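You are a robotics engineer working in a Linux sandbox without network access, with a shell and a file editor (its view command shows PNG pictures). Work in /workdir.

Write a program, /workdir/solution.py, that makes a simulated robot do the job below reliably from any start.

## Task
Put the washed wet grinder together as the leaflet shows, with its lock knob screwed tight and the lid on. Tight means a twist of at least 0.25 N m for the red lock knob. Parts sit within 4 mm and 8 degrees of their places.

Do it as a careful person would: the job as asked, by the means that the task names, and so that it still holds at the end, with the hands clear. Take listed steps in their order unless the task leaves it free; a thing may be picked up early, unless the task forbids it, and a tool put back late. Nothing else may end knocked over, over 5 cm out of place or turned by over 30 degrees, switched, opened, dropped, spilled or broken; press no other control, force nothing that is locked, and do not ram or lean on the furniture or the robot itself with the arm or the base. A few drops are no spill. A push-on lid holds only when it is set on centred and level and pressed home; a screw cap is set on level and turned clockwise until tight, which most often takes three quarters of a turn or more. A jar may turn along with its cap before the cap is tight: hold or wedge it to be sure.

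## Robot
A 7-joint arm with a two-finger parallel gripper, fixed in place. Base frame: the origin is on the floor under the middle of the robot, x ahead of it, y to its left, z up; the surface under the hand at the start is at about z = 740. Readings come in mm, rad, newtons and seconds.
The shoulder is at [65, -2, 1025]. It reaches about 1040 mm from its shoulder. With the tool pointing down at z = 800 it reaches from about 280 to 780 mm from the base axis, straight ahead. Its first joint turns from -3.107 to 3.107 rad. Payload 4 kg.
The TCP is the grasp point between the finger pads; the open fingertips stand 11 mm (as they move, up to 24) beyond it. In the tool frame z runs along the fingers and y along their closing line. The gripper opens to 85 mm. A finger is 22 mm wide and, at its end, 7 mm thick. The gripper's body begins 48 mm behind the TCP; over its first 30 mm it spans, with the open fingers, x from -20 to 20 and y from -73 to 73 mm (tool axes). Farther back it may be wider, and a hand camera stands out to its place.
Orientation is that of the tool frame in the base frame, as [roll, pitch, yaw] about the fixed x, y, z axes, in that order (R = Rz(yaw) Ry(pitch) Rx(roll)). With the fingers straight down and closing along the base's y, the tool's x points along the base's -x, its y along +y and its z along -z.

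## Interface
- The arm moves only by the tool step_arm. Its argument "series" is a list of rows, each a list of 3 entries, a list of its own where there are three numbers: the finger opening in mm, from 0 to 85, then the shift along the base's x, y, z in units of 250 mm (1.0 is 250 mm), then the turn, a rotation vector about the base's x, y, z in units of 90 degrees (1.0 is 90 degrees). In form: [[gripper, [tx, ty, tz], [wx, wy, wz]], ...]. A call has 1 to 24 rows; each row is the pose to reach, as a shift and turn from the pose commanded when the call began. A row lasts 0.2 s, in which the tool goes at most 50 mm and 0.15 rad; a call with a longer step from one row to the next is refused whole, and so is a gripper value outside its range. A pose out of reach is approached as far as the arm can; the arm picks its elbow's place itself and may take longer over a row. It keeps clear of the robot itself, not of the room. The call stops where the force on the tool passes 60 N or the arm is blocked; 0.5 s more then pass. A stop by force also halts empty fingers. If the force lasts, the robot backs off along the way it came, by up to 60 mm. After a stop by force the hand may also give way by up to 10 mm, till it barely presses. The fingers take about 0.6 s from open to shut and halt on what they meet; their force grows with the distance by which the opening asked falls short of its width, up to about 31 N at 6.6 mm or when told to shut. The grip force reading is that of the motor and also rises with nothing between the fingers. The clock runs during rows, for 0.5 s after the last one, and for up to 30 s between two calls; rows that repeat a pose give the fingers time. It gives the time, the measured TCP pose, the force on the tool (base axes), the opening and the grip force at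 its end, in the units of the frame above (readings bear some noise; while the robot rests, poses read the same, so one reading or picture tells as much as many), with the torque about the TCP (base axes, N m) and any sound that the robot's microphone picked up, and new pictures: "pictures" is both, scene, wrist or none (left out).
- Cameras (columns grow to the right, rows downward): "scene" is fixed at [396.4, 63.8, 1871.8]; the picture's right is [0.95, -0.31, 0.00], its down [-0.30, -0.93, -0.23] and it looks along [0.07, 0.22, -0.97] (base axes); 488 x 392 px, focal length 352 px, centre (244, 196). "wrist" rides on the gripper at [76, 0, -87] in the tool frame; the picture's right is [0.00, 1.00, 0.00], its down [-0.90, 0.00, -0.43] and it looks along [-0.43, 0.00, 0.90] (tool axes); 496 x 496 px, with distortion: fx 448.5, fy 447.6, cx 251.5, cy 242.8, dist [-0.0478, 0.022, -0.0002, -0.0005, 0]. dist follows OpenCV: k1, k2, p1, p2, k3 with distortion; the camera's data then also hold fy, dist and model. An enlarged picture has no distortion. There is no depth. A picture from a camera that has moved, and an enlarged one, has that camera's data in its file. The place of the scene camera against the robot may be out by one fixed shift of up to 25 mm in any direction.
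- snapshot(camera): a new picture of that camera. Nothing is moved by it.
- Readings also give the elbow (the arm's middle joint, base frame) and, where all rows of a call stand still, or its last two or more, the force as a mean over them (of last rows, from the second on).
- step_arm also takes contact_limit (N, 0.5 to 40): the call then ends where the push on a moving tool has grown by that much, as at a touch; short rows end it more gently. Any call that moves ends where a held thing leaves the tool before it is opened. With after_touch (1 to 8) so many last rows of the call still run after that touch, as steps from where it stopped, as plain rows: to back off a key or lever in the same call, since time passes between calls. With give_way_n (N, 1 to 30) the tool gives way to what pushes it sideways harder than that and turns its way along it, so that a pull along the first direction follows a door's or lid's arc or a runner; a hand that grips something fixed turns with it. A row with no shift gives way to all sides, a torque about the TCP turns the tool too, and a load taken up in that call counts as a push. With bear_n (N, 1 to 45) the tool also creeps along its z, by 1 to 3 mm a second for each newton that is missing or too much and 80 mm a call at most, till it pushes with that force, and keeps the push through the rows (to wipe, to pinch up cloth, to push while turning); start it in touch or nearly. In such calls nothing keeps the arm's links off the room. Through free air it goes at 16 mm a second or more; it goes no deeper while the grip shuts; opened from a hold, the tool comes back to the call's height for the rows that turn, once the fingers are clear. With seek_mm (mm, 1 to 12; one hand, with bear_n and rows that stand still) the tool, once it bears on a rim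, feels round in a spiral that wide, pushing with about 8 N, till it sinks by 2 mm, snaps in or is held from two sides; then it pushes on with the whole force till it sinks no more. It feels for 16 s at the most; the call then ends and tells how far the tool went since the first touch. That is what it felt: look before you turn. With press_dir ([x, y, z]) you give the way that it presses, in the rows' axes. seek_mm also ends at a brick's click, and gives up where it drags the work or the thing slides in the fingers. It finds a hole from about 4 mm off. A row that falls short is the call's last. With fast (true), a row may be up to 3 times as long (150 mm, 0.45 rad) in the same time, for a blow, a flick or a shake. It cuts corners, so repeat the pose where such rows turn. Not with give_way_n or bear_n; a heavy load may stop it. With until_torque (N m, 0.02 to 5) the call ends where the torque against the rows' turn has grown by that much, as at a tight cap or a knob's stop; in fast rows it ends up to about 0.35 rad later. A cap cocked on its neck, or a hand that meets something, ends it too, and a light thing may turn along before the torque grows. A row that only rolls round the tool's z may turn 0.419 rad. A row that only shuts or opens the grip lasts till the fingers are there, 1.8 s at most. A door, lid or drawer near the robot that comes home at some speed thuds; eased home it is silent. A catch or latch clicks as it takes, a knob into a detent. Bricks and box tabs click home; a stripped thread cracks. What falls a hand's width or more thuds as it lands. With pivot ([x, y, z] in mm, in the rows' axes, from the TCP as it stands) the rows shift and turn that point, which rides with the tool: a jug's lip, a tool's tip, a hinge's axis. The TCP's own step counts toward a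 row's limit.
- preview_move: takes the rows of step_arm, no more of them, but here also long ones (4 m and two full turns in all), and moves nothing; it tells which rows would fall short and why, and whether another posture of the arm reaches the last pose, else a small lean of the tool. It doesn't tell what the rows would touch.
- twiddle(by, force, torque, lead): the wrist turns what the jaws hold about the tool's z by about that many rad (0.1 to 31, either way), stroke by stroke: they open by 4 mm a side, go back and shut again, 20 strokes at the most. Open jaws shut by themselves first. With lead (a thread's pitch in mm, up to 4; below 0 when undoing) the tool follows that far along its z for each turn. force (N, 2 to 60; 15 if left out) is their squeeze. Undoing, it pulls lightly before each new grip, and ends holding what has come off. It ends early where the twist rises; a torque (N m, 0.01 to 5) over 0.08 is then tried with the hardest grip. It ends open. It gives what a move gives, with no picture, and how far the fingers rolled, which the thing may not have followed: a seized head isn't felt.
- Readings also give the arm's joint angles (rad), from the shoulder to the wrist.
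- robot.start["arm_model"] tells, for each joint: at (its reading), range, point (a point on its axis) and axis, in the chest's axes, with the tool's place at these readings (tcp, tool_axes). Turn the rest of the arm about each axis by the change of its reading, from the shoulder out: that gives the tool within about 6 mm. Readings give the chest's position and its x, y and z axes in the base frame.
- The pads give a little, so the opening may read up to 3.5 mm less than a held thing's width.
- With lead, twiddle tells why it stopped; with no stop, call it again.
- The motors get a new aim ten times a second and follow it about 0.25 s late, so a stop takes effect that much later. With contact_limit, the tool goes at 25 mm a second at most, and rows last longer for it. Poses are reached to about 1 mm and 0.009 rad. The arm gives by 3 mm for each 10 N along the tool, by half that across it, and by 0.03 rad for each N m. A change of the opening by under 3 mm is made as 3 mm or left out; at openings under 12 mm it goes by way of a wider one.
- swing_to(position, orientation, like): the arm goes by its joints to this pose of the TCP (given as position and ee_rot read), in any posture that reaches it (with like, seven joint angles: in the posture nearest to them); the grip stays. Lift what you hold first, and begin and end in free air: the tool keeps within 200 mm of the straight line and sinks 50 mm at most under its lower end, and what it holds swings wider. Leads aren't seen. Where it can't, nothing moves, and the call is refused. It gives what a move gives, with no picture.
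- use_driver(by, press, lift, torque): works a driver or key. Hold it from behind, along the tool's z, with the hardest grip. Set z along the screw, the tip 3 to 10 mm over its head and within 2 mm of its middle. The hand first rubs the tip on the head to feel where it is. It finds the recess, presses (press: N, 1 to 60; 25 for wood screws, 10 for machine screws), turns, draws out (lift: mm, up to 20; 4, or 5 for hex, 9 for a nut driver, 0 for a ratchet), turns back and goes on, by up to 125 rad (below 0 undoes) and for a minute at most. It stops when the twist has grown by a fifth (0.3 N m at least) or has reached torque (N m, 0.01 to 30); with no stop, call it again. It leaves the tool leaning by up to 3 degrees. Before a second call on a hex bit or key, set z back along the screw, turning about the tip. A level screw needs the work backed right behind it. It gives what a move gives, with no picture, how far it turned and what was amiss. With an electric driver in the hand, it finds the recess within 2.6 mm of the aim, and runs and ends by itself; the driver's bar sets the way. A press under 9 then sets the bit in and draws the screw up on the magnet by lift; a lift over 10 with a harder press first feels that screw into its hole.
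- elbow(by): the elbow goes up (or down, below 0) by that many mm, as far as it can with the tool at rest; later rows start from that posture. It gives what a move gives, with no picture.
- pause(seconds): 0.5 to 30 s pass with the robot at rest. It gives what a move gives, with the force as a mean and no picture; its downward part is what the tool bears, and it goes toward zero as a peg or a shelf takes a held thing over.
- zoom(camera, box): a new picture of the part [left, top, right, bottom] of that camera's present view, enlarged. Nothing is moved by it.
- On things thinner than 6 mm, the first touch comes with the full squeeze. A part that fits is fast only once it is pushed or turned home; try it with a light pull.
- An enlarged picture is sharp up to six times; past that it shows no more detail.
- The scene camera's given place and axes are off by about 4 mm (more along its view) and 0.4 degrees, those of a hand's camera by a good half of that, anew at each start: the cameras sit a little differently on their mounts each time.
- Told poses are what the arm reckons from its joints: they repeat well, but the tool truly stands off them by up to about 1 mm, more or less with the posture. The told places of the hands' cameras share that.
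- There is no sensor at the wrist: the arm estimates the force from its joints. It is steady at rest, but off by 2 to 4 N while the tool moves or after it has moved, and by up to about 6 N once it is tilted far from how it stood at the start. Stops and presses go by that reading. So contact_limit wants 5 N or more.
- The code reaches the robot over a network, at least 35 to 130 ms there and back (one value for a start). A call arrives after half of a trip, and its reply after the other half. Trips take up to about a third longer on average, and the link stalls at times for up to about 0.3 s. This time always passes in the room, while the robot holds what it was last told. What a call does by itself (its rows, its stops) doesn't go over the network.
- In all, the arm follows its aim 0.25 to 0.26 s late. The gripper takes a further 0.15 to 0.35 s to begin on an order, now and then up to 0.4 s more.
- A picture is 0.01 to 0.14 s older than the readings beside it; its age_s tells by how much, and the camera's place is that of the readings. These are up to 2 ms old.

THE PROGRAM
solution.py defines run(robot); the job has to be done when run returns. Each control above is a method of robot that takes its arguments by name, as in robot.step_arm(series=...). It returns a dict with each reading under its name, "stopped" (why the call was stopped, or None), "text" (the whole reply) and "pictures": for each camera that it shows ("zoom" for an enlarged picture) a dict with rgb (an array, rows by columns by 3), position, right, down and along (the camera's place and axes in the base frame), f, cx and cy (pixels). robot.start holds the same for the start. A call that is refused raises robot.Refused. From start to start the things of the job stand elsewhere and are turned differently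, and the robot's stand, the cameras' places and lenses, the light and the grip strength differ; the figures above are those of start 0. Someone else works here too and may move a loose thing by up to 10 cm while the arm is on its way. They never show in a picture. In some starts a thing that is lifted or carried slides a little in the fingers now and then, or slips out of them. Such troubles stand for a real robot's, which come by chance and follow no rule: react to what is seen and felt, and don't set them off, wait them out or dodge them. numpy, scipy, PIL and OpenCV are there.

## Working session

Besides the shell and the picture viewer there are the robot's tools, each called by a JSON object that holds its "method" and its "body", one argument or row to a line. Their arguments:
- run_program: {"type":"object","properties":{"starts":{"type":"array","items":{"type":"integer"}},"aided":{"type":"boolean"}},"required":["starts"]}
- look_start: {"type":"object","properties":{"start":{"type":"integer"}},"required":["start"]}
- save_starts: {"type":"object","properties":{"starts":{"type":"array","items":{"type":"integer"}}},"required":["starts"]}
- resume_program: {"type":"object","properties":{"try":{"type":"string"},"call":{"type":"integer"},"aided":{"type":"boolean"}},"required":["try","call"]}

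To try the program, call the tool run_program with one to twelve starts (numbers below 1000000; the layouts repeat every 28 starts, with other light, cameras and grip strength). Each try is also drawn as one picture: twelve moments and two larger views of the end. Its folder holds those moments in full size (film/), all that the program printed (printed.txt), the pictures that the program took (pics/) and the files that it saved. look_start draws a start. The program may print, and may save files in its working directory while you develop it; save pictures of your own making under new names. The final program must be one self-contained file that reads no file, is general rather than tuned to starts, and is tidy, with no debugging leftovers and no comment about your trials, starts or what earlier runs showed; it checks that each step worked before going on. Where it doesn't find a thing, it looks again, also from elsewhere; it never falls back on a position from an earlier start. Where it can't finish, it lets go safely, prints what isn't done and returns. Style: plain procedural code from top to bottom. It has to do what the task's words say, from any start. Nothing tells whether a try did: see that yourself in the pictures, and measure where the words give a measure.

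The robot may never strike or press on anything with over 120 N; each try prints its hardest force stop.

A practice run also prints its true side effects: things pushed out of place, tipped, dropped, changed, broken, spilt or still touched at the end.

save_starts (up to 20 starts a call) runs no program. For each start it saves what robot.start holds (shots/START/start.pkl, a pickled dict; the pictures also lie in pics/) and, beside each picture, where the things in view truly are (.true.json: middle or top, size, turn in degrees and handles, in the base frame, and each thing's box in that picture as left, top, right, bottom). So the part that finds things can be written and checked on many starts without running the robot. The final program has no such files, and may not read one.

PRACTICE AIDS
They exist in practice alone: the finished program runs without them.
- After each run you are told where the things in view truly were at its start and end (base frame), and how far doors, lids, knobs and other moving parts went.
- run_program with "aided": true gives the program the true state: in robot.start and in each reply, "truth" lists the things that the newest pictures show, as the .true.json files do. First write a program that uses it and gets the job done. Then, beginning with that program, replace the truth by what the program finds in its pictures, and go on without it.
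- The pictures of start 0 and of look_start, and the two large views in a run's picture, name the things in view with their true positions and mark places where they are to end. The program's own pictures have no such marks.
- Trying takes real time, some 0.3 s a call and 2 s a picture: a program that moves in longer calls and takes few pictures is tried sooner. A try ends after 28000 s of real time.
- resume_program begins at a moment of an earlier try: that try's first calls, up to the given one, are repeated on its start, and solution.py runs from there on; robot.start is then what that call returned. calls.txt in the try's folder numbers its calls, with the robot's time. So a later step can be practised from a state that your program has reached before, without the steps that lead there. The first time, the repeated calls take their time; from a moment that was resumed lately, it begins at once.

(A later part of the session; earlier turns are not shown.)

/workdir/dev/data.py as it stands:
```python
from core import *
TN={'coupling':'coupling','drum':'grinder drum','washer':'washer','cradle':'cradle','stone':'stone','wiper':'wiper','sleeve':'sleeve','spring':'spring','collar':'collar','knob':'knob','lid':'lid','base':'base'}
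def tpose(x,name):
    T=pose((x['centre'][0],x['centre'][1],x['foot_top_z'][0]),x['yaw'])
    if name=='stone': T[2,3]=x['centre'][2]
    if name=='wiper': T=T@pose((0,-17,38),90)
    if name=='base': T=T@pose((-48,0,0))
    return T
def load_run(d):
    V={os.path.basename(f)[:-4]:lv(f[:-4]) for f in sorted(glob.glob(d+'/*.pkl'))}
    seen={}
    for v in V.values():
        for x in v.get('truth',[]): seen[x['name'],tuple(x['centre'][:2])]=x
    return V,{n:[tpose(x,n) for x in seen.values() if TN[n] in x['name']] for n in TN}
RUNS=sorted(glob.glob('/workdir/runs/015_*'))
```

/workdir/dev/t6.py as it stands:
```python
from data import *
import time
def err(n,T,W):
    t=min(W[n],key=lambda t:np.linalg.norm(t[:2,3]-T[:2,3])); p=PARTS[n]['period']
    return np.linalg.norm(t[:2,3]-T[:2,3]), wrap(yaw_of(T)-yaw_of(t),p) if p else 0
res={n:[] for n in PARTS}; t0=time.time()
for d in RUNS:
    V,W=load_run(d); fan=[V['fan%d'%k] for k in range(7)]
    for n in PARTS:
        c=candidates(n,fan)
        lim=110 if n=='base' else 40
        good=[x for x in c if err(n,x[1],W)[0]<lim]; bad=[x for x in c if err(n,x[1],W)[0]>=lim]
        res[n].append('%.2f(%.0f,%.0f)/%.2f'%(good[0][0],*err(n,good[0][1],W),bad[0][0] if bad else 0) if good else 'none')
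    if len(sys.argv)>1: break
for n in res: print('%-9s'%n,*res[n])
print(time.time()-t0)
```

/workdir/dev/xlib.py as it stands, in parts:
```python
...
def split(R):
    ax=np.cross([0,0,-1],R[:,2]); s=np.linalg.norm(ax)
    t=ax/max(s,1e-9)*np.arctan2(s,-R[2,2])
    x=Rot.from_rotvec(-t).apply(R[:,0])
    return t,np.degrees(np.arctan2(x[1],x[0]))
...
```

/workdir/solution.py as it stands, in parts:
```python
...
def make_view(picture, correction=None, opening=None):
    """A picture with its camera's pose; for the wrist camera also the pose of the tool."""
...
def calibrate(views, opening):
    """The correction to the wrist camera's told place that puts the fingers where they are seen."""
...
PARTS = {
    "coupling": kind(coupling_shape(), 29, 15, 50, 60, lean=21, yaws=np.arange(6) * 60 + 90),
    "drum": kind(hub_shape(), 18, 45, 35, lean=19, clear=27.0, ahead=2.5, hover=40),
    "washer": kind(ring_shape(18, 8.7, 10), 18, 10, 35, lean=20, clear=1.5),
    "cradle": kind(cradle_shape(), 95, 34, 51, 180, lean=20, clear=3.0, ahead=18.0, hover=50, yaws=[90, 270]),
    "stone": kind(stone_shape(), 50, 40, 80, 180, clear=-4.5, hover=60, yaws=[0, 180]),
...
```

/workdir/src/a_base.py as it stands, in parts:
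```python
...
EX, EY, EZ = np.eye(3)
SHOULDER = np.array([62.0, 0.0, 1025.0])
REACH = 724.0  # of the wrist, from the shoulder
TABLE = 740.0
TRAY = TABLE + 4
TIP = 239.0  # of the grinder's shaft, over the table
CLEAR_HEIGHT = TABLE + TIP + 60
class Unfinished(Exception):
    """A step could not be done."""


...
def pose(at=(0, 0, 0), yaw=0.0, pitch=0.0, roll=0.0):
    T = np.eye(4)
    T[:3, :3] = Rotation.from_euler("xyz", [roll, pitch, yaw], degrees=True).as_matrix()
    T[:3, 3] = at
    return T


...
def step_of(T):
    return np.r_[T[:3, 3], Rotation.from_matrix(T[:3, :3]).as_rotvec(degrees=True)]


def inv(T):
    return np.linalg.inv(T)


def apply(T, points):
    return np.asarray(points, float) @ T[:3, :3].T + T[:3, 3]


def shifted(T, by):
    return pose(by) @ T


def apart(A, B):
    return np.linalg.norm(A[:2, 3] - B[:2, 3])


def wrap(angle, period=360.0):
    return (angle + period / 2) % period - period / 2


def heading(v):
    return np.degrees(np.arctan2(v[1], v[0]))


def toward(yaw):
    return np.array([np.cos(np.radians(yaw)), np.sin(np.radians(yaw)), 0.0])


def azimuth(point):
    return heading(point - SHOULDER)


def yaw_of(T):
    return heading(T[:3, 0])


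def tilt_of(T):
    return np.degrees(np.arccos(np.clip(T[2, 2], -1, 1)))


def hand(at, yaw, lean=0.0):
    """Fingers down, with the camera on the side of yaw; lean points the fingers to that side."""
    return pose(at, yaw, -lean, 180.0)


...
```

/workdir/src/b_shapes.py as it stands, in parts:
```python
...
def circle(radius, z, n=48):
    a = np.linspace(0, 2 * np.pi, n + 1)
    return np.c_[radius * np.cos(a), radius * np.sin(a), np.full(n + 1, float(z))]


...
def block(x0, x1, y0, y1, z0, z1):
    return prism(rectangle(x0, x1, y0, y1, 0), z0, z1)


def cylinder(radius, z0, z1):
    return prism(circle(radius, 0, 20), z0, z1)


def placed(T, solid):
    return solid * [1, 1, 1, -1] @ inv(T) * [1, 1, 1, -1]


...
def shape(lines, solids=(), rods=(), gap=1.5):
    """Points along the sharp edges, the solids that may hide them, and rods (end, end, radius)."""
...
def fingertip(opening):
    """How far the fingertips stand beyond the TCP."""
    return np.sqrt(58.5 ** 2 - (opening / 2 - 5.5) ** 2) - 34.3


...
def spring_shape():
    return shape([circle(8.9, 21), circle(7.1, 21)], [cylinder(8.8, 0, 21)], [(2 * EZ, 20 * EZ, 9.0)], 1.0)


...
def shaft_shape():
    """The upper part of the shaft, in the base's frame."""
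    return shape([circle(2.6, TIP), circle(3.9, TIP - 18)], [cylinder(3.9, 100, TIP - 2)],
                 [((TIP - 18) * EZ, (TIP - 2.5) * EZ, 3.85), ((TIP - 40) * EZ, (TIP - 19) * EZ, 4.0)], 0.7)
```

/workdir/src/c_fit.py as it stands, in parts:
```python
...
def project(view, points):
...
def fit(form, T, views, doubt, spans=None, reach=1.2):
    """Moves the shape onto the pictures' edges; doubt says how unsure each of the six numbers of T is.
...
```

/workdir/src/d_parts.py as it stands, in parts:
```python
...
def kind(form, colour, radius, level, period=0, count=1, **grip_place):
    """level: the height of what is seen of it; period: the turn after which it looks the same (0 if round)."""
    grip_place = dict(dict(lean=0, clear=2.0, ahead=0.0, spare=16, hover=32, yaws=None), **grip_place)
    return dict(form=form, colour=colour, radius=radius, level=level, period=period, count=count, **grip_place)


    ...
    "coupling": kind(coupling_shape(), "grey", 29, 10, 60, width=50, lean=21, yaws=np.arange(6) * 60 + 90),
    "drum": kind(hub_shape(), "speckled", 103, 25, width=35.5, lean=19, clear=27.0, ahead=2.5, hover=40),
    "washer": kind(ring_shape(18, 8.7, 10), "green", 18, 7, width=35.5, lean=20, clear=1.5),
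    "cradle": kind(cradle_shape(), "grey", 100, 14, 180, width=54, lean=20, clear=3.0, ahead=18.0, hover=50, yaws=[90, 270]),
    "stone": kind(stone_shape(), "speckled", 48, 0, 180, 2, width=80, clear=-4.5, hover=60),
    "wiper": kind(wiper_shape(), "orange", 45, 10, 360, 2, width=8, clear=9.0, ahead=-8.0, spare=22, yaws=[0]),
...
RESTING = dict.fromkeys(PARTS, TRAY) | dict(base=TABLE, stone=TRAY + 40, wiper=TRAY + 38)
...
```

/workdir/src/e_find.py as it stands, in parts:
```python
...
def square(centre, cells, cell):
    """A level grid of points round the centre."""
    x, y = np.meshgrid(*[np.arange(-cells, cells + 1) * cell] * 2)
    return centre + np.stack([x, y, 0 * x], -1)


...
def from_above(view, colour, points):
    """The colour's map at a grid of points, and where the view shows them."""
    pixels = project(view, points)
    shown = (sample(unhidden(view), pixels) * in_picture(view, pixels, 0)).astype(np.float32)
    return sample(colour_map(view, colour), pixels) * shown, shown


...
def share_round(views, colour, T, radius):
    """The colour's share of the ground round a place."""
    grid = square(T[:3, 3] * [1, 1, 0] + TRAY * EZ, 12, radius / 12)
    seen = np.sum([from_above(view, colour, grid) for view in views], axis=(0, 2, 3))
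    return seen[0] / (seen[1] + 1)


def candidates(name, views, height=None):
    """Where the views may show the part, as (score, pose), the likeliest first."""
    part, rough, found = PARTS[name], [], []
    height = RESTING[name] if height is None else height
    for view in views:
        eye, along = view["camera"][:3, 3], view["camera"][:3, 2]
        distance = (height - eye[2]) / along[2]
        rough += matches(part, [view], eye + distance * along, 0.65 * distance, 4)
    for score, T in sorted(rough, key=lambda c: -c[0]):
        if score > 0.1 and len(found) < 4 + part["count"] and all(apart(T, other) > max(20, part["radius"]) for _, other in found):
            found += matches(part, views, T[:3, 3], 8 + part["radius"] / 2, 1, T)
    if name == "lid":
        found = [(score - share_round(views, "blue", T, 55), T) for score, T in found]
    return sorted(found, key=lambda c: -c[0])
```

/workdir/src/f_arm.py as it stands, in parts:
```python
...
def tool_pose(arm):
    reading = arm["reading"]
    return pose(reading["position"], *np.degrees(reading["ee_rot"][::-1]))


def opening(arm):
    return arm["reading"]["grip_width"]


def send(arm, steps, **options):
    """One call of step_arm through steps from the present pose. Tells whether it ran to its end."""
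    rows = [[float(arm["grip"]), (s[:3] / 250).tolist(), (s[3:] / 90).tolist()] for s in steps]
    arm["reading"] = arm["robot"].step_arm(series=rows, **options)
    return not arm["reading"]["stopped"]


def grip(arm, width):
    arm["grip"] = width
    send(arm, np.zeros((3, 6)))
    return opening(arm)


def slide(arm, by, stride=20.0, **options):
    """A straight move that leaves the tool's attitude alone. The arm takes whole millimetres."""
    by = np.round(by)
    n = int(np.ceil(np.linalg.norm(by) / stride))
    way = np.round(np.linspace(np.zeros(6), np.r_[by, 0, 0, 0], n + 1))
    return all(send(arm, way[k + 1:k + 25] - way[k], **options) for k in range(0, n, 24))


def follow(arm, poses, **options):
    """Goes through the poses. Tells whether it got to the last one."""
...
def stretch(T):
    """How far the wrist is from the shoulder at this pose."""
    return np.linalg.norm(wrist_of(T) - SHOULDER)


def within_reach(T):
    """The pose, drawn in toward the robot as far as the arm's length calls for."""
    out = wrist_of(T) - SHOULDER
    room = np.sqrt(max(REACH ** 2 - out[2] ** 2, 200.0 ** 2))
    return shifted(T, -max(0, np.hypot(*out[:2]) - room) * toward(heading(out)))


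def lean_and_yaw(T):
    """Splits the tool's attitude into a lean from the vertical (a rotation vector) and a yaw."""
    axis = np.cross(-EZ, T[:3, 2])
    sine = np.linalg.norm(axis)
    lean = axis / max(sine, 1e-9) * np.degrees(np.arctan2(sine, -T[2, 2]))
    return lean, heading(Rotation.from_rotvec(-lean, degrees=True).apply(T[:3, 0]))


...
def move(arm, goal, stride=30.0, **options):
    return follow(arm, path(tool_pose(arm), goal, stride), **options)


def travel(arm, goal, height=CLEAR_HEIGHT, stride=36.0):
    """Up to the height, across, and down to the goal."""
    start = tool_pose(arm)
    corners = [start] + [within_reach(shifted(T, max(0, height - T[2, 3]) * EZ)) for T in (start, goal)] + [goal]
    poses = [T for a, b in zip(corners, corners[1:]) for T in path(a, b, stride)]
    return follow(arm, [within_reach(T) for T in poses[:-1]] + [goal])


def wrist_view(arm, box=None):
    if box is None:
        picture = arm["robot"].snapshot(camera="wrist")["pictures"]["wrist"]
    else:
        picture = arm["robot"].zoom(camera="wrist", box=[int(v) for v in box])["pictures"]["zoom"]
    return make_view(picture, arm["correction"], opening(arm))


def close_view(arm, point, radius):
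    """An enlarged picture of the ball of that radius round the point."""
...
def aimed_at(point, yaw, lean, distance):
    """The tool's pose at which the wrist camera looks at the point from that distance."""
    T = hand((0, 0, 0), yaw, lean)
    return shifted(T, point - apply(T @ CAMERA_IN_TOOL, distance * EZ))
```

```bash
cd /workdir && python3 - <<'E'
s=open('src/e_find.py').read()
a=s.index('    if name == "lid":')
s=s[:a]+'''    rated = []
    for score, T in found:
        broad = name in ("drum", "lid")
        on_tray = min(1, share_round(views, "blue", T, 135 if broad else part["radius"] + 25) / (0.12 if broad else 0.35))
        if name == "lid":
            score -= share_round(views, "blue", T, 55)
        T, share = max((settle(part, way, views) for way in both_ways(name, T)), key=lambda c: c[1])
        rated.append((score + share + 0.3 * on_tray, T))
    return sorted(rated, key=lambda c: -c[0])


def both_ways(name, T):
    """A wiper and the base look much the same from above when turned about."""
    middle = {"wiper": 17, "base": 48}.get(name)
    return [T] if middle is None else [T, T @ pose(2 * middle * EX, 180)]


def settle(part, T, views):
    """Fits the part's edges in the views that show it best."""
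    middle = T[:3, 3] + part["level"] * EZ
    views = sorted(views, key=lambda v: np.linalg.norm(project(v, middle) - v["centre"]))[:2]
    span, turn = 3 + min(part["radius"], 100) / 8, min(part["period"] / 2, 400 / part["radius"])
    return fit(part["form"], T, views, [span, span, 0.5, 0.2, 0.2, turn], [span, span, 0, 0, 0, turn], 1.8)


'''
open('src/e_find.py','w').write(s)
E
cat > dev/t7.py <<'E'
exec(open('t6.py').read().split('res=')[0])
from multiprocessing import Pool
def one(d):
    V,W=load_run(d); fan=[V['fan%d'%k] for k in range(7)]; R={}
    for n in PARTS:
        lim=110 if n=='base' else 40
        def rate(views):
            c=candidates(n,views)
            good=[x for x in c if err(n,x[1],W)[0]<lim]; bad=[x for x in c if err(n,x[1],W)[0]>=lim]
            return good,(bad[0][0] if bad else 0)
        f=lambda g,b: '%.2f(%.0f,%.0f)/%.2f'%(g[0][0],*err(n,g[0][1],W),b) if g else 'none/%.2f'%b
        if sys.argv[1]=='fan': R[n]=f(*rate(fan))
        else:
            g,b=rate([V[n+'0']]); R[n]=f(g,max([b]+[rate([V[k]])[1] for k in ('stone0','spring0','wiper0','knob0','lid0')]))
    return R
t0=time.time(); Rs=Pool(2).map(one,RUNS)
for n in PARTS: print('%-9s'%n,*[R[n] for R in Rs])
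print(time.time()-t0)
E
cd dev; export OMP_NUM_THREADS=1; timeout 280 python3 t7.py fan; timeout 280 python3 t7.py look
```

```text
base      1.73(3,1)/0.00 1.73(2,-0)/0.00 1.78(1,-0)/0.00 1.76(3,0)/0.00 1.77(3,0)/0.00 1.77(0,-0)/0.68
coupling  1.74(2,0)/1.28 1.89(2,-1)/1.37 1.92(1,-0)/1.30 1.92(1,-0)/1.19 1.88(2,1)/1.28 1.94(2,0)/1.27
drum      1.60(3,0)/0.93 1.76(2,0)/0.85 1.81(2,0)/0.98 1.70(2,0)/0.89 1.24(6,0)/1.06 1.54(2,0)/0.81
washer    1.87(1,0)/0.00 1.92(2,0)/0.00 1.84(2,0)/0.00 1.78(2,0)/0.00 1.93(1,0)/0.00 1.88(1,0)/1.28
cradle    1.74(2,-0)/0.89 1.89(3,-0)/0.97 1.96(2,0)/1.06 1.79(2,-0)/0.83 1.93(2,0)/0.96 1.72(2,0)/1.01
stone     1.80(2,2)/1.23 1.89(2,-0)/1.27 1.94(3,0)/0.92 1.88(2,2)/1.18 1.92(3,1)/1.09 1.85(1,1)/1.18
wiper     1.42(4,-3)/1.16 1.75(2,-1)/1.27 1.95(33,-180)/1.28 1.77(3,-1)/1.29 1.65(1,-1)/1.20 1.68(2,-1)/1.02
sleeve    1.82(1,0)/1.46 1.98(2,0)/1.41 1.92(2,0)/1.44 1.92(3,0)/1.37 1.90(2,0)/1.48 2.00(1,0)/1.36
spring    1.51(4,0)/1.20 1.73(4,0)/1.28 1.76(2,0)/1.29 1.50(1,0)/0.99 1.61(1,0)/1.23 none/1.19
collar    1.84(1,0)/0.72 1.98(2,0)/0.76 1.98(3,0)/1.06 1.92(2,0)/1.24 1.99(2,0)/0.87 1.97(2,0)/0.86
knob      1.69(2,-1)/0.75 1.90(2,-2)/0.87 1.76(1,-5)/1.22 1.80(3,-1)/0.89 1.76(2,-1)/0.84 1.77(3,4)/1.26
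lid       1.72(3,0)/0.98 1.60(3,0)/1.04 1.80(2,0)/1.12 1.74(4,0)/0.96 1.77(1,0)/0.85 1.91(2,0)/0.94
56.450008392333984
base      1.43(15,0)/0.00 1.56(4,-0)/0.00 1.62(4,0)/0.00 1.62(3,-0)/0.00 1.55(5,0)/0.69 1.33(11,-0)/0.00
coupling  1.86(1,-0)/1.41 1.97(1,-1)/1.52 2.00(1,0)/1.60 1.95(1,-0)/1.43 1.96(1,0)/1.47 1.97(2,1)/1.56
drum      1.29(2,0)/0.90 1.50(1,0)/0.88 1.50(1,0)/0.97 1.41(1,0)/0.83 1.45(0,0)/1.16 1.24(2,0)/1.01
washer    1.84(1,0)/0.00 1.85(2,0)/0.00 1.84(0,0)/0.00 1.81(1,0)/0.00 1.82(1,0)/0.00 1.81(1,0)/0.00
cradle    1.79(1,-0)/1.04 1.78(1,-0)/0.96 1.79(1,0)/0.92 1.71(0,-0)/1.02 1.79(1,0)/0.98 1.69(1,0)/0.97
stone     1.68(1,-0)/1.16 1.75(1,-1)/1.23 1.75(1,0)/1.33 1.69(1,-0)/0.96 1.67(1,0)/1.23 1.72(1,1)/1.25
wiper     1.69(1,-0)/0.70 1.89(1,-1)/0.39 1.86(1,0)/0.46 1.71(1,-0)/1.03 1.94(1,0)/1.28 1.87(0,1)/0.64
sleeve    1.90(1,0)/1.35 1.95(1,0)/1.40 1.96(1,0)/1.42 1.91(1,0)/1.29 1.93(1,0)/1.49 1.95(1,0)/1.50
spring    none/1.37 1.75(1,0)/1.44 1.81(1,0)/1.34 1.80(2,0)/1.34 none/1.40 1.78(2,0)/1.33
collar    1.89(1,0)/0.00 1.85(1,0)/0.00 1.84(1,0)/0.00 1.85(1,0)/0.72 1.86(1,0)/0.00 1.84(2,0)/0.00
knob      1.71(0,-0)/1.43 1.74(2,-1)/1.53 1.78(1,0)/1.48 1.80(0,0)/1.43 1.76(2,1)/1.50 1.80(2,1)/1.48
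lid       2.09(1,0)/0.92 2.05(1,0)/0.64 2.05(1,0)/0.88 2.07(1,0)/0.97 2.10(1,0)/1.01 1.83(2,0)/0.92
40.11123967170715
```

```bash
cd /workdir && python3 - <<'E'
s=open('src/b_shapes.py').read()
s=s.replace('''    return shape([circle(8.9, 21), circle(7.1, 21)], [cylinder(8.8, 0, 21)], [''','''    wall = [placed(pose(yaw=yaw), block(6.4, 8.7, -2.4, 2.4, 0, 20.8)) for yaw in range(0, 360, 30)]
    return shape([circle(8.9, 21), circle(7.1, 21)], wall, [''')
open('src/b_shapes.py','w').write(s)
s=open('src/e_find.py').read()
s=s.replace("0.65 * distance, 4)","0.65 * distance, 6)").replace("len(found) < 4 + part","len(found) < 5 + part")
open('src/e_find.py','w').write(s)
s=open('src/a_base.py').read()
s=s.replace('''    """A step could not be done."""
''','''    """The job can't be taken further."""


class Mishap(Exception):
    """This attempt at a step went wrong."""
''')
open('src/a_base.py','w').write(s)
s=open('src/f_arm.py').read()
s=s.replace('''    return not arm["reading"]["stopped"]
''','''    if arm["reading"]["stopped"] and "changed by" not in arm["reading"]["stopped"]: show(arm, "STOP")  #D
    if arm["load"] and opening(arm) < arm["load"]["part"]["width"] - 5:
        raise Mishap("it slipped out of the fingers")
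    return not arm["reading"]["stopped"]
''')
s=s.replace('''def slide(''','''def let_go(arm, width):
    arm["load"] = None
    grip(arm, min(85, width))


def slide(''')
s=s.replace('''    """Up to the height, across, and down to the goal."""''','''    """Up to the height, across, and down to the goal."""''')
s=s.replace('''    return follow(arm, [within_reach(T) for T in poses[:-1]] + [goal])
''','''    if not follow(arm, [within_reach(T) for T in poses]):
        raise Mishap("the arm was held up on its way")
''')
s=s.replace('''    return make_view(picture, arm["correction"], opening(arm))
''','''    return keep(None, make_view(picture, arm["correction"], opening(arm)))  #D
    return make_view(picture, arm["correction"], opening(arm))
''')
open('src/f_arm.py','w').write(s)
s=open('src/d_parts.py').read()
s=s.replace("hover=32, yaws=None","hover=32, look=110, yaws=None").replace("ahead=2.5, hover=40","ahead=2.5, hover=40, look=200")
s=s.replace('''HUES =''','''SEATS = dict(coupling=85, drum=87, washer=133, cradle=143, sleeve=177, spring=197, collar=219, knob=228, lid=206)
ORDER = ["coupling", "drum", "washer", "cradle", "stone", "stone", "wiper", "wiper", "sleeve", "spring", "collar", "knob", "lid"]
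HUES =''')
open('src/d_parts.py','w').write(s)
E
cat > src/g_look.py <<'E'
# ---------------------------------------------------------------- looking round

def start_arm(robot):
    """The arm's state, with the wrist camera's place corrected from how it sees the open fingers."""
    lens = make_view(robot.snapshot(camera="wrist")["pictures"]["wrist"])
    arm = dict(robot=robot, reading=robot.start, grip=85, load=None, correction=np.eye(4), lens=lens)
    if opening(arm) < 84:
        grip(arm, 85)
    return arm


def calibrate_camera(arm):
    arm["correction"] = np.eye(4)
    correction, share = calibrate([wrist_view(arm, box) for box in ([0, 290, 150, 440], [346, 290, 496, 440])], 85.3)
    log("calibrate", step_of(correction), share)  #D
    arm["correction"] = correction
    return share > 0.6


def tray_bearings(arm):
    """Directions that cover the blue trays in the scene camera's picture."""
    view = make_view(arm["robot"].snapshot(camera="scene")["pictures"]["scene"])
    grid = square(SHOULDER * [1, 1, 0] + TRAY * EZ, 95, 10)
    blue = cv2.erode(from_above(view, "blue", grid)[0], np.ones((3, 3))) > 0.6
    out = (grid - SHOULDER)[blue & (np.linalg.norm((grid - SHOULDER)[..., :2], axis=2) > 330)]
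    bearings = [b for b in heading(out.T) if abs(b) < 115]
    low, high = np.percentile(bearings, [1, 99]) if len(bearings) > 50 else (-100, 100)
    return np.linspace(low, high, int((high - low) / 25) + 2)


def sweep(arm, bearings, radius, distance):
    """Pictures from high up, round the robot."""
    views = []
    here = azimuth(tool_pose(arm)[:3, 3])
    for bearing in bearings if abs(bearings[0] - here) < abs(bearings[-1] - here) else bearings[::-1]:
        travel(arm, aimed_at(SHOULDER * [1, 1, 0] + radius * toward(bearing) + TABLE * EZ, bearing, 35, distance), stride=45)
        views.append(wrist_view(arm))
    return views


def taken(world, name, T):
    """Whether another part is known to lie at that place."""
    return any(apart(T, other) < 0.6 * PARTS[n]["radius"] + 4 for n, poses in world["loose"].items()
               for other in poses if n not in (name, "base"))


def survey(arm, world):
    """Finds the base and all the parts, looking from other places for those that it misses."""
    bearings, loose = tray_bearings(arm), world["loose"]
    between = np.linspace(bearings[0] - 12, bearings[-1] + 12, len(bearings) + 1)
    for plan in ((bearings, 660, 620), (between, 560, 480), (between, 780, 520), (np.linspace(-105, 105, 8), 660, 620)):
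        views = sweep(arm, *plan)
        found = [(score, name, T) for name in PARTS if len(loose[name]) < PARTS[name]["count"] for score, T in candidates(name, views)]
        for score, name, T in sorted(found, key=lambda c: -c[0]):
            new = all(apart(T, other) > 45 for other in loose[name]) and (name == "base" or not taken(world, name, T))
            if score > (1.2 if name == "drum" else 1.4) and new and len(loose[name]) < PARTS[name]["count"]:
                loose[name].append(T)
                log("found", name, T[:2, 3], "%.0f %.2f" % (yaw_of(T), score))  #D
        if all(len(loose[name]) == PARTS[name]["count"] for name in PARTS):
            break
    if not loose["base"]:
        raise Unfinished("the grinder's base was not found")
    world["base"] = loose["base"][0]


def recognise(world, name, views, near, height=None):
    """The part's pose in the views, or None. Away from where it is expected it has to look more convincing."""
    best, found = 1.15 if name == "drum" else 1.35, None
    for score, T in candidates(name, views, height):
        mounted = name == "wiper" and apart(T, world["base"]) < 110
        doubt = min(0.2, apart(T, near) / 100) + apart(T, near) / 2000 + 0.3 * taken(world, name, T) + mounted
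        log("  cand", name, T[:3, 3], "%.0f %.2f -%.2f" % (yaw_of(T), score, doubt)) if score > 1.3 and doubt < 0.1 or score > 1.5 else 0  #D
        if score - doubt > best:
            best, found = score - doubt, T
    return found


def search(arm, world, name, near):
    """Looks for a part that is not where it was expected: round that place, then everywhere."""
    log("SEARCH", name, near[:3, 3])  #D
    arm["grip"] = 85
    facing, views = azimuth(near[:3, 3]), []
    for aside in (-70, 70):
        target = near[:3, 3] * [1, 1, 0] + TABLE * EZ + aside * toward(facing + 90)
        travel(arm, aimed_at(target, facing, 25, 450))
        views.append(wrist_view(arm))
    T = recognise(world, name, views, near)
    for radius in (560, 760):
        if T is None:
            T = recognise(world, name, sweep(arm, np.arange(-60, 61, 24) + azimuth(world["base"][:3, 3]), radius, 520), near)
    if T is None:
        raise Unfinished("the %s was not found" % name)
    return T


E
cat > src/h_take.py <<'E'
# ---------------------------------------------------------------- taking parts

def pinch(part, T, yaw, lean):
    """The tool's pose for a grip across the part's upright axis.

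    The axis passes `ahead` mm in front of the fingertips' middle; their lowest corner is `clear` mm over the part's origin.
    """
    R = hand((0, 0, 0), yaw, lean)
    rise = part["clear"] + (part["ahead"] + 11) * np.sin(np.radians(lean))
    return shifted(R, T[:3, 3] + rise * EZ - apply(R, (part["ahead"], 0, fingertip(part["width"]))))


def grasp_for(name, T, about=False):
    """The grip that leans least and lets the arm hover over the part; `about` turns the camera toward the robot."""
    part, facing = PARTS[name], azimuth(T[:3, 3])
    yaws = [facing] if part["yaws"] is None else yaw_of(T) + np.array(part["yaws"])
    yaw = min(yaws, key=lambda y: abs(wrap(y - facing)))
    if about:
        return pinch(dict(part, ahead=-part["ahead"]), T, yaw + 180, 0)
    for lean in np.arange(part["lean"], 46):
        if name == "stone":
            grasp = pose(T[:3, 3], yaw, 0, lean * np.sign(wrap(facing - yaw))) @ pinch(part, np.eye(4), 0, 0)
        else:
            grasp = pinch(part, T, yaw, lean)
        if max(stretch(grasp), stretch(shifted(grasp, part["hover"] * EZ))) < REACH - 4:
            break
    return grasp


def part_view(arm, part, T):
    return close_view(arm, T[:3, 3] + part["level"] * EZ, (18 if part is PARTS["drum"] else part["radius"]) + 14)


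def measure(part, T, views, shift, height, tilt, turn):
    """Fits the part in enlarged views, given how unsure its place, height, tilt and turn are."""
    turn = turn if part["period"] else 0
    spans = [shift, shift, height if height > 2 else 0, 0, 0, turn]
    found, share = fit(part["form"], T, views, [shift, shift, height, tilt, tilt, turn], spans)
    log("  fit", _n[0] - 1, found[:3, 3], "yaw %.1f tilt %.1f share %.2f moved" % (yaw_of(found), tilt_of(found), share), np.round(step_of(inv(T) @ found), 1))  #D
    return found, share


def come_over(arm, world, name, about):
    """Brings the open hand over the part, following it if it has been moved, and gives its pose."""
    part, loose = PARTS[name], world["loose"][name]
    if not loose:
        loose.append(search(arm, world, name, world["base"]))
    for _ in range(6):
        T = loose[0]
        arm["grip"] = min(85, part["width"] + part["spare"])
        look = shifted(grasp_for(name, T, about), part["look"] * EZ)
        nearby = apart(tool_pose(arm), look) < 150 and apart(look, world["base"]) > 330
        travel(arm, look, look[2, 3] if nearby else CLEAR_HEIGHT)
        seen = recognise(world, name, [wrist_view(arm)], T, T[2, 3])
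        loose[0] = search(arm, world, name, T) if seen is None else seen
        if seen is None or apart(seen, T) > 25 or (part["period"] and abs(wrap(yaw_of(seen) - yaw_of(T), part["period"])) > 25):
            continue
        T = pose(np.r_[seen[:2, 3], T[2, 3]], yaw_of(seen))
        if not move(arm, shifted(grasp_for(name, T, about), part["hover"] * EZ), 10, contact_limit=10):
            raise Mishap("something is in the way")
        T, share = measure(part, T, [part_view(arm, part, T)], 4, 0.5, 0.3, 4)
        if share > 0.45:
            return T
    raise Mishap("it could not be made out")


def take(arm, world, name, about=False, T=None):
    """Picks the part up and notes its pose in the tool's frame."""
    part = PARTS[name]
    T = come_over(arm, world, name, about) if T is None else T
    grasp = grasp_for(name, T, about)
    move(arm, shifted(grasp, part["hover"] * EZ))
    way = grasp[:3, 3] - tool_pose(arm)[:3, 3]
    if slide(arm, way + 6 * EZ, 5, contact_limit=8):
        slide(arm, grasp[:3, 3] - tool_pose(arm)[:3, 3], 2, contact_limit=8)
    if tool_pose(arm)[2, 3] > grasp[2, 3] + 3:
        raise Mishap("the fingers met something")
    width = grip(arm, 0)
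    show(arm, " shut")  #D
    if abs(width - part["width"]) > 3.5:
        raise Mishap("the fingers did not close on it")
    held = inv(tool_pose(arm)) @ T
    if name == "stone":
        held = pose(held[:3, 3], 0, 0, 180)
    held[1, 3] = 0
    arm["load"] = dict(name=name, part=part, held=held, origin=T)
    slide(arm, 40 * EZ, 8)


def load_pose(arm):
    return tool_pose(arm) @ arm["load"]["held"]


def load_height(arm):
    return load_pose(arm)[2, 3]


def check_load(arm):
    """Looks at the held part and corrects its pose in the tool's frame, as it may have slid."""
    part, T = arm["load"]["part"], load_pose(arm)
    views = [part_view(arm, part, T)]
    found, share = measure(part, T, views, 2.5, 0.7, 0.7, 1.5)
    slid, slid_share = measure(part, T, views, 8, 8, 8, 4)
    if slid_share > share + 0.1:
        found, share = slid, slid_share
        log("SLID", step_of(inv(T) @ slid))  #D
    if share < 0.35:
        raise Mishap("it is not seen in the fingers")
    arm["load"]["held"] = inv(tool_pose(arm)) @ found


def holding_at(arm, at, yaw):
    """The tool's pose that holds the part upright at that place, with that yaw."""
    return pose(at, yaw) @ inv(arm["load"]["held"])


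def yaw_for(arm, hand_yaw):
    """The held part's yaw when the hand has that yaw."""
    return hand_yaw - yaw_of(inv(arm["load"]["held"]))


def carry(arm, at, yaw):
    """Takes the held part to that place, passing over the grinder's shaft."""
    name = arm["load"]["name"]
    goal = holding_at(arm, at, yaw)
    hangs = goal[2, 3] - at[2] + RESTING[name] - TRAY
    travel(arm, goal, TABLE + TIP + 30 + hangs, 26 if name in ("drum", "stone", "lid") else 36)


def lower(arm, z, stride):
    """Lowers the held part to the height z. Tells whether it got there without a touch."""
    way = z - load_height(arm)
    return way > -0.5 or slide(arm, way * EZ, stride, contact_limit=6)


def release(arm, rise):
    """Eases off, opens the fingers a little and draws the hand straight up."""
    part = arm["load"]["part"]
    show(arm, " low %.1f" % load_height(arm))  #D
    let_go(arm, part["width"] + 11)
    slide(arm, rise * EZ)


def set_down(arm, world, T):
    """Puts the held part down at a free place, where it can be taken again."""
    name = arm["load"]["name"]
    yaw = yaw_of(T) if name in ("wiper", "cradle", "stone") else yaw_for(arm, azimuth(T[:3, 3]))
    if apart(tool_pose(arm), T) < 300 and apart(tool_pose(arm), world["base"]) > 330:
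        travel(arm, holding_at(arm, T[:3, 3] + 45 * EZ, yaw), TRAY + 150)
    else:
        carry(arm, T[:3, 3] + 45 * EZ, yaw)
    if lower(arm, T[2, 3] + 6, 5):
        lower(arm, T[2, 3] - 5, 1)
    world["loose"][name][0] = pose(T[:3, 3], yaw)
    release(arm, 45)


E
cat > src/i_mount.py <<'E'
# ---------------------------------------------------------------- mounting parts

def on_shaft(world, height):
    return apply(world["base"], height * EZ)


def across(world):
    """The yaw that points across the base, away from the robot."""
    base = world["base"]
    return min(yaw_of(base) + np.array([90, -90]), key=lambda y: abs(wrap(y - azimuth(base[:3, 3]))))


def sight_shaft(arm, world, yaw, ahead, aside):
    """Finds the shaft's tip from two places beside it, with the hand in the attitude that it will work in."""
    tip, views = on_shaft(world, TIP), []
    turned = pose(yaw=yaw_of(holding_at(arm, tip, yaw)))
    for left in (aside, -aside):
        at = tip - apply(turned, (ahead, left, -15))
        if views:
            slide(arm, at - load_pose(arm)[:3, 3], 30)
        else:
            carry(arm, at, yaw)
        views.append(close_view(arm, tip - 10 * EZ, 20))
    for span in (4, 10):
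        found, share = fit(shaft_shape(), world["base"], views, [span, span, 0.7, 0, 0, 0], [span, span, 0, 0, 0, 0], 0.8)
        log("  shaft", _n[0] - 2, apply(found, TIP * EZ), "share %.2f" % share)  #D
        if share > 0.3:
            world["base"] = found
            return
    raise Mishap("the shaft was not seen")


def line_up(arm, at, yaw):
    """Brings the held part upright to a place close by."""
    goal = holding_at(arm, at, yaw)
    if np.linalg.norm(step_of(inv(goal) @ tool_pose(arm))[3:]) > 1.0:
        move(arm, goal, 15)
    slide(arm, at - load_pose(arm)[:3, 3], 15)


def pass_edge(arm, aim, edge, depth=4, tries=21):
    """Lowers the held part past an edge at that height; where it is caught, tries the places round the aim."""
    lower(arm, edge + 4, 5)
    off = (aim - load_pose(arm)[:3, 3]) * [1, 1, 0]
    places = sorted((np.array([x, y, 0]) for x in range(-7, 8) for y in range(-7, 8)), key=lambda p: np.linalg.norm(p - off))
    at = np.zeros(3)
    for place in places[:tries]:
        slide(arm, place - at, contact_limit=12)
        at = place
        if lower(arm, edge - depth, 1) or load_height(arm) < edge - depth + 1:
            return
        log("  CAUGHT %.0f" % edge, place[:2], off[:2], "z %.1f" % load_height(arm), arm["reading"]["wrist_force"])  #D
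        slide(arm, max(2, edge + 2 - load_height(arm)) * EZ)
    raise Mishap("it would not go in")


def touch_down(arm, seat):
    """Lowers the held part till it rests, and gives how far over the seat's height that is."""
    if lower(arm, seat + 7, 5):
        lower(arm, seat - 3, 1)
    return load_height(arm) - seat


def key_drum(arm, world):
    """Turns the drum step by step till its socket sinks over the coupling."""
    seat = on_shaft(world, SEATS["drum"])
    for _ in range(11):
        if touch_down(arm, seat[2]) < 2.5:
            return
        log("  KEY %.1f" % load_height(arm))  #D
        slide(arm, 3 * EZ)
        turn = 7 * (-1 if world["drum_turn"] > 0 else 1)
        move(arm, pose(seat, turn) @ pose(-seat) @ tool_pose(arm))
    raise Mishap("it would not sink onto the coupling")


def thread(arm, world, name):
    """Threads the held part onto the shaft and lowers it to its seat."""
    part, base_yaw = PARTS[name], yaw_of(world["base"])
    yaw = yaw_for(arm, across(world) - (90 if name == "sleeve" else 0))
    if name == "drum":
        own = yaw_of(arm["load"]["origin"]) - world["drum_yaw"]
        world["drum_turn"] = wrap(base_yaw + own - yaw, 60)
        yaw += world["drum_turn"]
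        carry(arm, on_shaft(world, TIP + 16), yaw)
    else:
        yaw += wrap(base_yaw - yaw, part["period"]) if name in ("coupling", "cradle") else 0
        sight_shaft(arm, world, yaw, *((22, 55) if name == "cradle" else (part["radius"] + 16, 28)))
    check_load(arm)
    line_up(arm, on_shaft(world, TIP + 8), yaw)
    if name == "knob":
        return pass_edge(arm, on_shaft(world, 0), on_shaft(world, TIP)[2], 3)
    steps = dict(coupling=[TIP, 142], drum=[TIP - 13, 129], washer=[TIP, 142], cradle=[TIP, 176]).get(name, [TIP])
    for step in steps:
        pass_edge(arm, on_shaft(world, 0), on_shaft(world, step)[2])
    if name == "coupling":
        lower(arm, on_shaft(world, TIP - 127)[2], 4)
    elif name == "drum":
        key_drum(arm, world)
    else:
        touch_down(arm, on_shaft(world, SEATS[name])[2])
    release(arm, on_shaft(world, TIP + 45)[2] - tool_pose(arm)[2, 3])


def screw_knob(arm, world):
    """Screws the knob down from the shaft's tip till it is tight."""
    touch_down(arm, on_shaft(world, TIP - 5)[2])
    arm["load"], arm["grip"] = None, 66
    for _ in range(6):
        arm["reading"] = arm["robot"].twiddle(by=31, force=15, torque=KNOB_TORQUE, lead=1.25)
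        show(arm, " twiddle")  #D
        if arm["reading"]["stopped"]:
            break
    world["tight"] = "torque asked" in (arm["reading"]["stopped"] or "")
    slide(arm, 45 * EZ)


def sight_cradle(arm, world, point, radius, turn):
    T = world["cradle"]
    view = close_view(arm, apply(T, point), radius)
    view["hiders"] += [placed(S, solid) for name, S in world["mounted"] if name in ("stone", "wiper")
                       for solid in PARTS[name]["form"]["solids"]]
    found, share = measure(PARTS["cradle"], T, [view], 1.5, 0.5, 0.5, turn)
    if share > 0.4:
        world["cradle"] = found


def place_in_cradle(world, name):
    """Where the next stone or wiper belongs, in the cradle's frame."""
    second = any(n == name for n, _ in world["mounted"])
    if name == "stone":
        return pose(yaw=180 * second) @ pose((53.5, 0, 10))
    far = 90 * np.sign(wrap(across(world) - yaw_of(world["cradle"])))
    return pose(yaw=far + 180 * second) @ pose((58.4, 0, 13.5))


def set_stone(arm, world):
    seat = world["cradle"] @ place_in_cradle(world, "stone")
    at, yaw = seat[:3, 3], yaw_of(seat)
    carry(arm, at + 115 * EZ, yaw)
    check_load(arm)
    line_up(arm, at + 100 * EZ, yaw)
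    pass_edge(arm, at, at[2] + 48, 12)
    pass_edge(arm, at, at[2] + 19, 7)
    lower(arm, at[2] + 9, 1)
    release(arm, 115)


def set_wiper(arm, world):
    socket = place_in_cradle(world, "wiper")
    seat = world["cradle"] @ socket
    carry(arm, apply(seat, (-5, 12, 108)), yaw_of(seat))
    check_load(arm)
    if not move(arm, holding_at(arm, apply(seat, (-5, 12, 50)), yaw_of(seat)), 10, contact_limit=8):
        raise Mishap("something is in the way")
    sight_cradle(arm, world, socket[:3, 3], 45, 3)
    seat = world["cradle"] @ socket
    line_up(arm, seat[:3, 3] + 46 * EZ, yaw_of(seat))
    pass_edge(arm, seat[:3, 3], seat[2, 3] + 24, 18)
    touch_down(arm, seat[2, 3])
    release(arm, 100)


def set_lid(arm, world):
    seat, yaw = on_shaft(world, SEATS["lid"]), yaw_for(arm, azimuth(world["base"][:3, 3]))
    carry(arm, seat + 55 * EZ, yaw)
    check_load(arm)
    line_up(arm, seat + 45 * EZ, yaw)
    pass_edge(arm, seat, seat[2] + 6)
    touch_down(arm, seat[2])
    slide(arm, -4 * EZ, 1, contact_limit=10)
    release(arm, 50)


def seat_of(world, name):
    if name in SEATS:
        return world["base"] @ pose(SEATS[name] * EZ)
    return world["cradle"] @ place_in_cradle(world, name)


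def inspect(arm, world, name):
    """Looks at the part's seat from two sides. Gives the part's pose there, or None, and whether it sits right."""
    part, seat, views = PARTS[name], seat_of(world, name), []
    left = toward(lean_and_yaw(tool_pose(arm))[1] + 90)
    for shift in (40, -80):
        slide(arm, shift * left, 40)
        views.append(part_view(arm, part, seat))
    T, share = measure(part, seat, views, 3, 8, 4, 30 if name == "knob" else 6)
    off = step_of(inv(seat) @ T)
    right = share > 0.35 and np.linalg.norm(off[:3]) < 3.5 and tilt_of(T) < 7
    log("CHECK", name, right, "share %.2f" % share, np.round(off, 1))  #D
    if right and name == "cradle":
        world["cradle"] = T
    return (T if share > 0.35 else None), right


E
cat > src/j_run.py <<'E'
# ---------------------------------------------------------------- the job

def mount(arm, world, name):
    """One attempt at taking the part and putting it in its place."""
    second_wiper = name == "wiper" and any(n == "wiper" for n, _ in world["mounted"])
    take(arm, world, name, second_wiper)
    if name == "knob" and arm["load"]["held"][2, 2] > -0.9999:
        set_down(arm, world, min(world["vacant"], key=lambda T: np.linalg.norm(T[:3, 3] - SHOULDER)))
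        take(arm, world, name)
    if name in ("washer", "sleeve", "spring"):
        world["vacant"].append(arm["load"]["origin"])
    if name == "stone":
        set_stone(arm, world)
    elif name == "wiper":
        set_wiper(arm, world)
    elif name == "lid":
        set_lid(arm, world)
    else:
        thread(arm, world, name)
    if name == "knob":
        screw_knob(arm, world)


def do_step(arm, world, name):
    log("==", name, arm["reading"]["t"])  #D
    mount(arm, world, name)
    inspect(arm, world, name)
    world["mounted"].append((name, seat_of(world, name)))
    world["loose"][name].pop(0)
    if name == "stone":
        sight_cradle(arm, world, (0, 0, 17), 100, 6)
    tell(arm, name)  #D


def run(robot):
    arm = start_arm(robot)
    world = dict(loose={name: [] for name in PARTS}, mounted=[], vacant=[])
    calibrate_camera(arm)
    survey(arm, world)
    world["drum_yaw"] = heading(world["loose"]["lid"][0][:3, 3] - world["loose"]["drum"][0][:3, 3]) - 90
    world["cradle"] = world["base"] @ pose(SEATS["cradle"] * EZ)
    try:
        for name in ORDER:
            do_step(arm, world, name)
    except Mishap as e:
        show(arm, "MISHAP %s" % e); tell(arm, name)
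        let_go(arm, 85); slide(arm, 60 * EZ)
        search(arm, world, name, tool_pose(arm)); tell(arm, name)
E
rm src/h_steps.py
sed -i 's/^CLEAR_HEIGHT.*/&\nKNOB_TORQUE = 0.4  # N m/' src/a_base.py
sed -i 's/180, 2, width=80, clear=-4.5, hover=60)/180, 2, width=80, clear=-4.5, hover=60, yaws=[0, 180])/' src/d_parts.py
cat > dev/dbg.py <<'E'


import pickle
np.set_printoptions(precision=1,suppress=True,linewidth=200)
_n=[0]; _log=open('log.txt','a')
TN={'drum':'grinder drum'}
def log(*a):
    print(*a,file=_log); _log.flush()
def keep(name,view):
    v={k:x for k,x in view.items() if k!='log'}; v['rgb']=v['rgb'].astype(np.uint8); pickle.dump(v,open('v%03d.pkl'%_n[0],'wb')); _n[0]+=1; return view
def show(arm,tag=''):
    r=arm['reading']; log(tag,'t%.0f'%r['t'],r['position'],'F',r['wrist_force'],'g',r['grip_width'],'j3/7',np.degrees(r['joint angles'])[[2,6]].round(),(r['stopped'] or '')[:110].replace('the force on the tool changed by as much as was asked; the commanded pose now lies on the row\'s line, as far a','touch'),r.get('sound',''),r.get('fingers rolled',''))
def tell(arm,name):
    if 'truth' not in arm['robot'].start: return
    o=[]
    for cam in ('wrist','scene'):
        t=arm['robot'].snapshot(camera=cam).get('truth') or []
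        for x in t['things'] if isinstance(t,dict) else t:
            s=(x['centre'],x['yaw'],x['tilt'])
            if TN.get(name,name) in x['name'] and s not in o: o.append(s)
        if o: break
    log('TRUE',name,*o)
E
./mk.sh; python3 -c "import ast;ast.parse(open('solution.py').read())"; python3 -m pyflakes solution.py 2>/dev/null | head; cd dev; sed -i 's/for n in PARTS:$/for n in (sys.argv[2:] or PARTS):/; s/^for n in PARTS: print/for n in Rs[0]: print/' t7.py; export OMP_NUM_THREADS=1; python3 t7.py fan spring; python3 t7.py look spring
```

```text
spring    1.51(4,0)/1.24 1.72(4,0)/1.11 1.60(2,0)/1.16 1.53(4,0)/1.24 1.74(1,0)/1.14 1.54(3,0)/1.21
3.3550004959106445
spring    1.72(1,0)/1.34 1.78(1,0)/1.24 1.73(1,0)/1.32 1.71(2,0)/1.23 1.83(0,0)/1.51 1.72(2,0)/1.34
3.40098237991333
```

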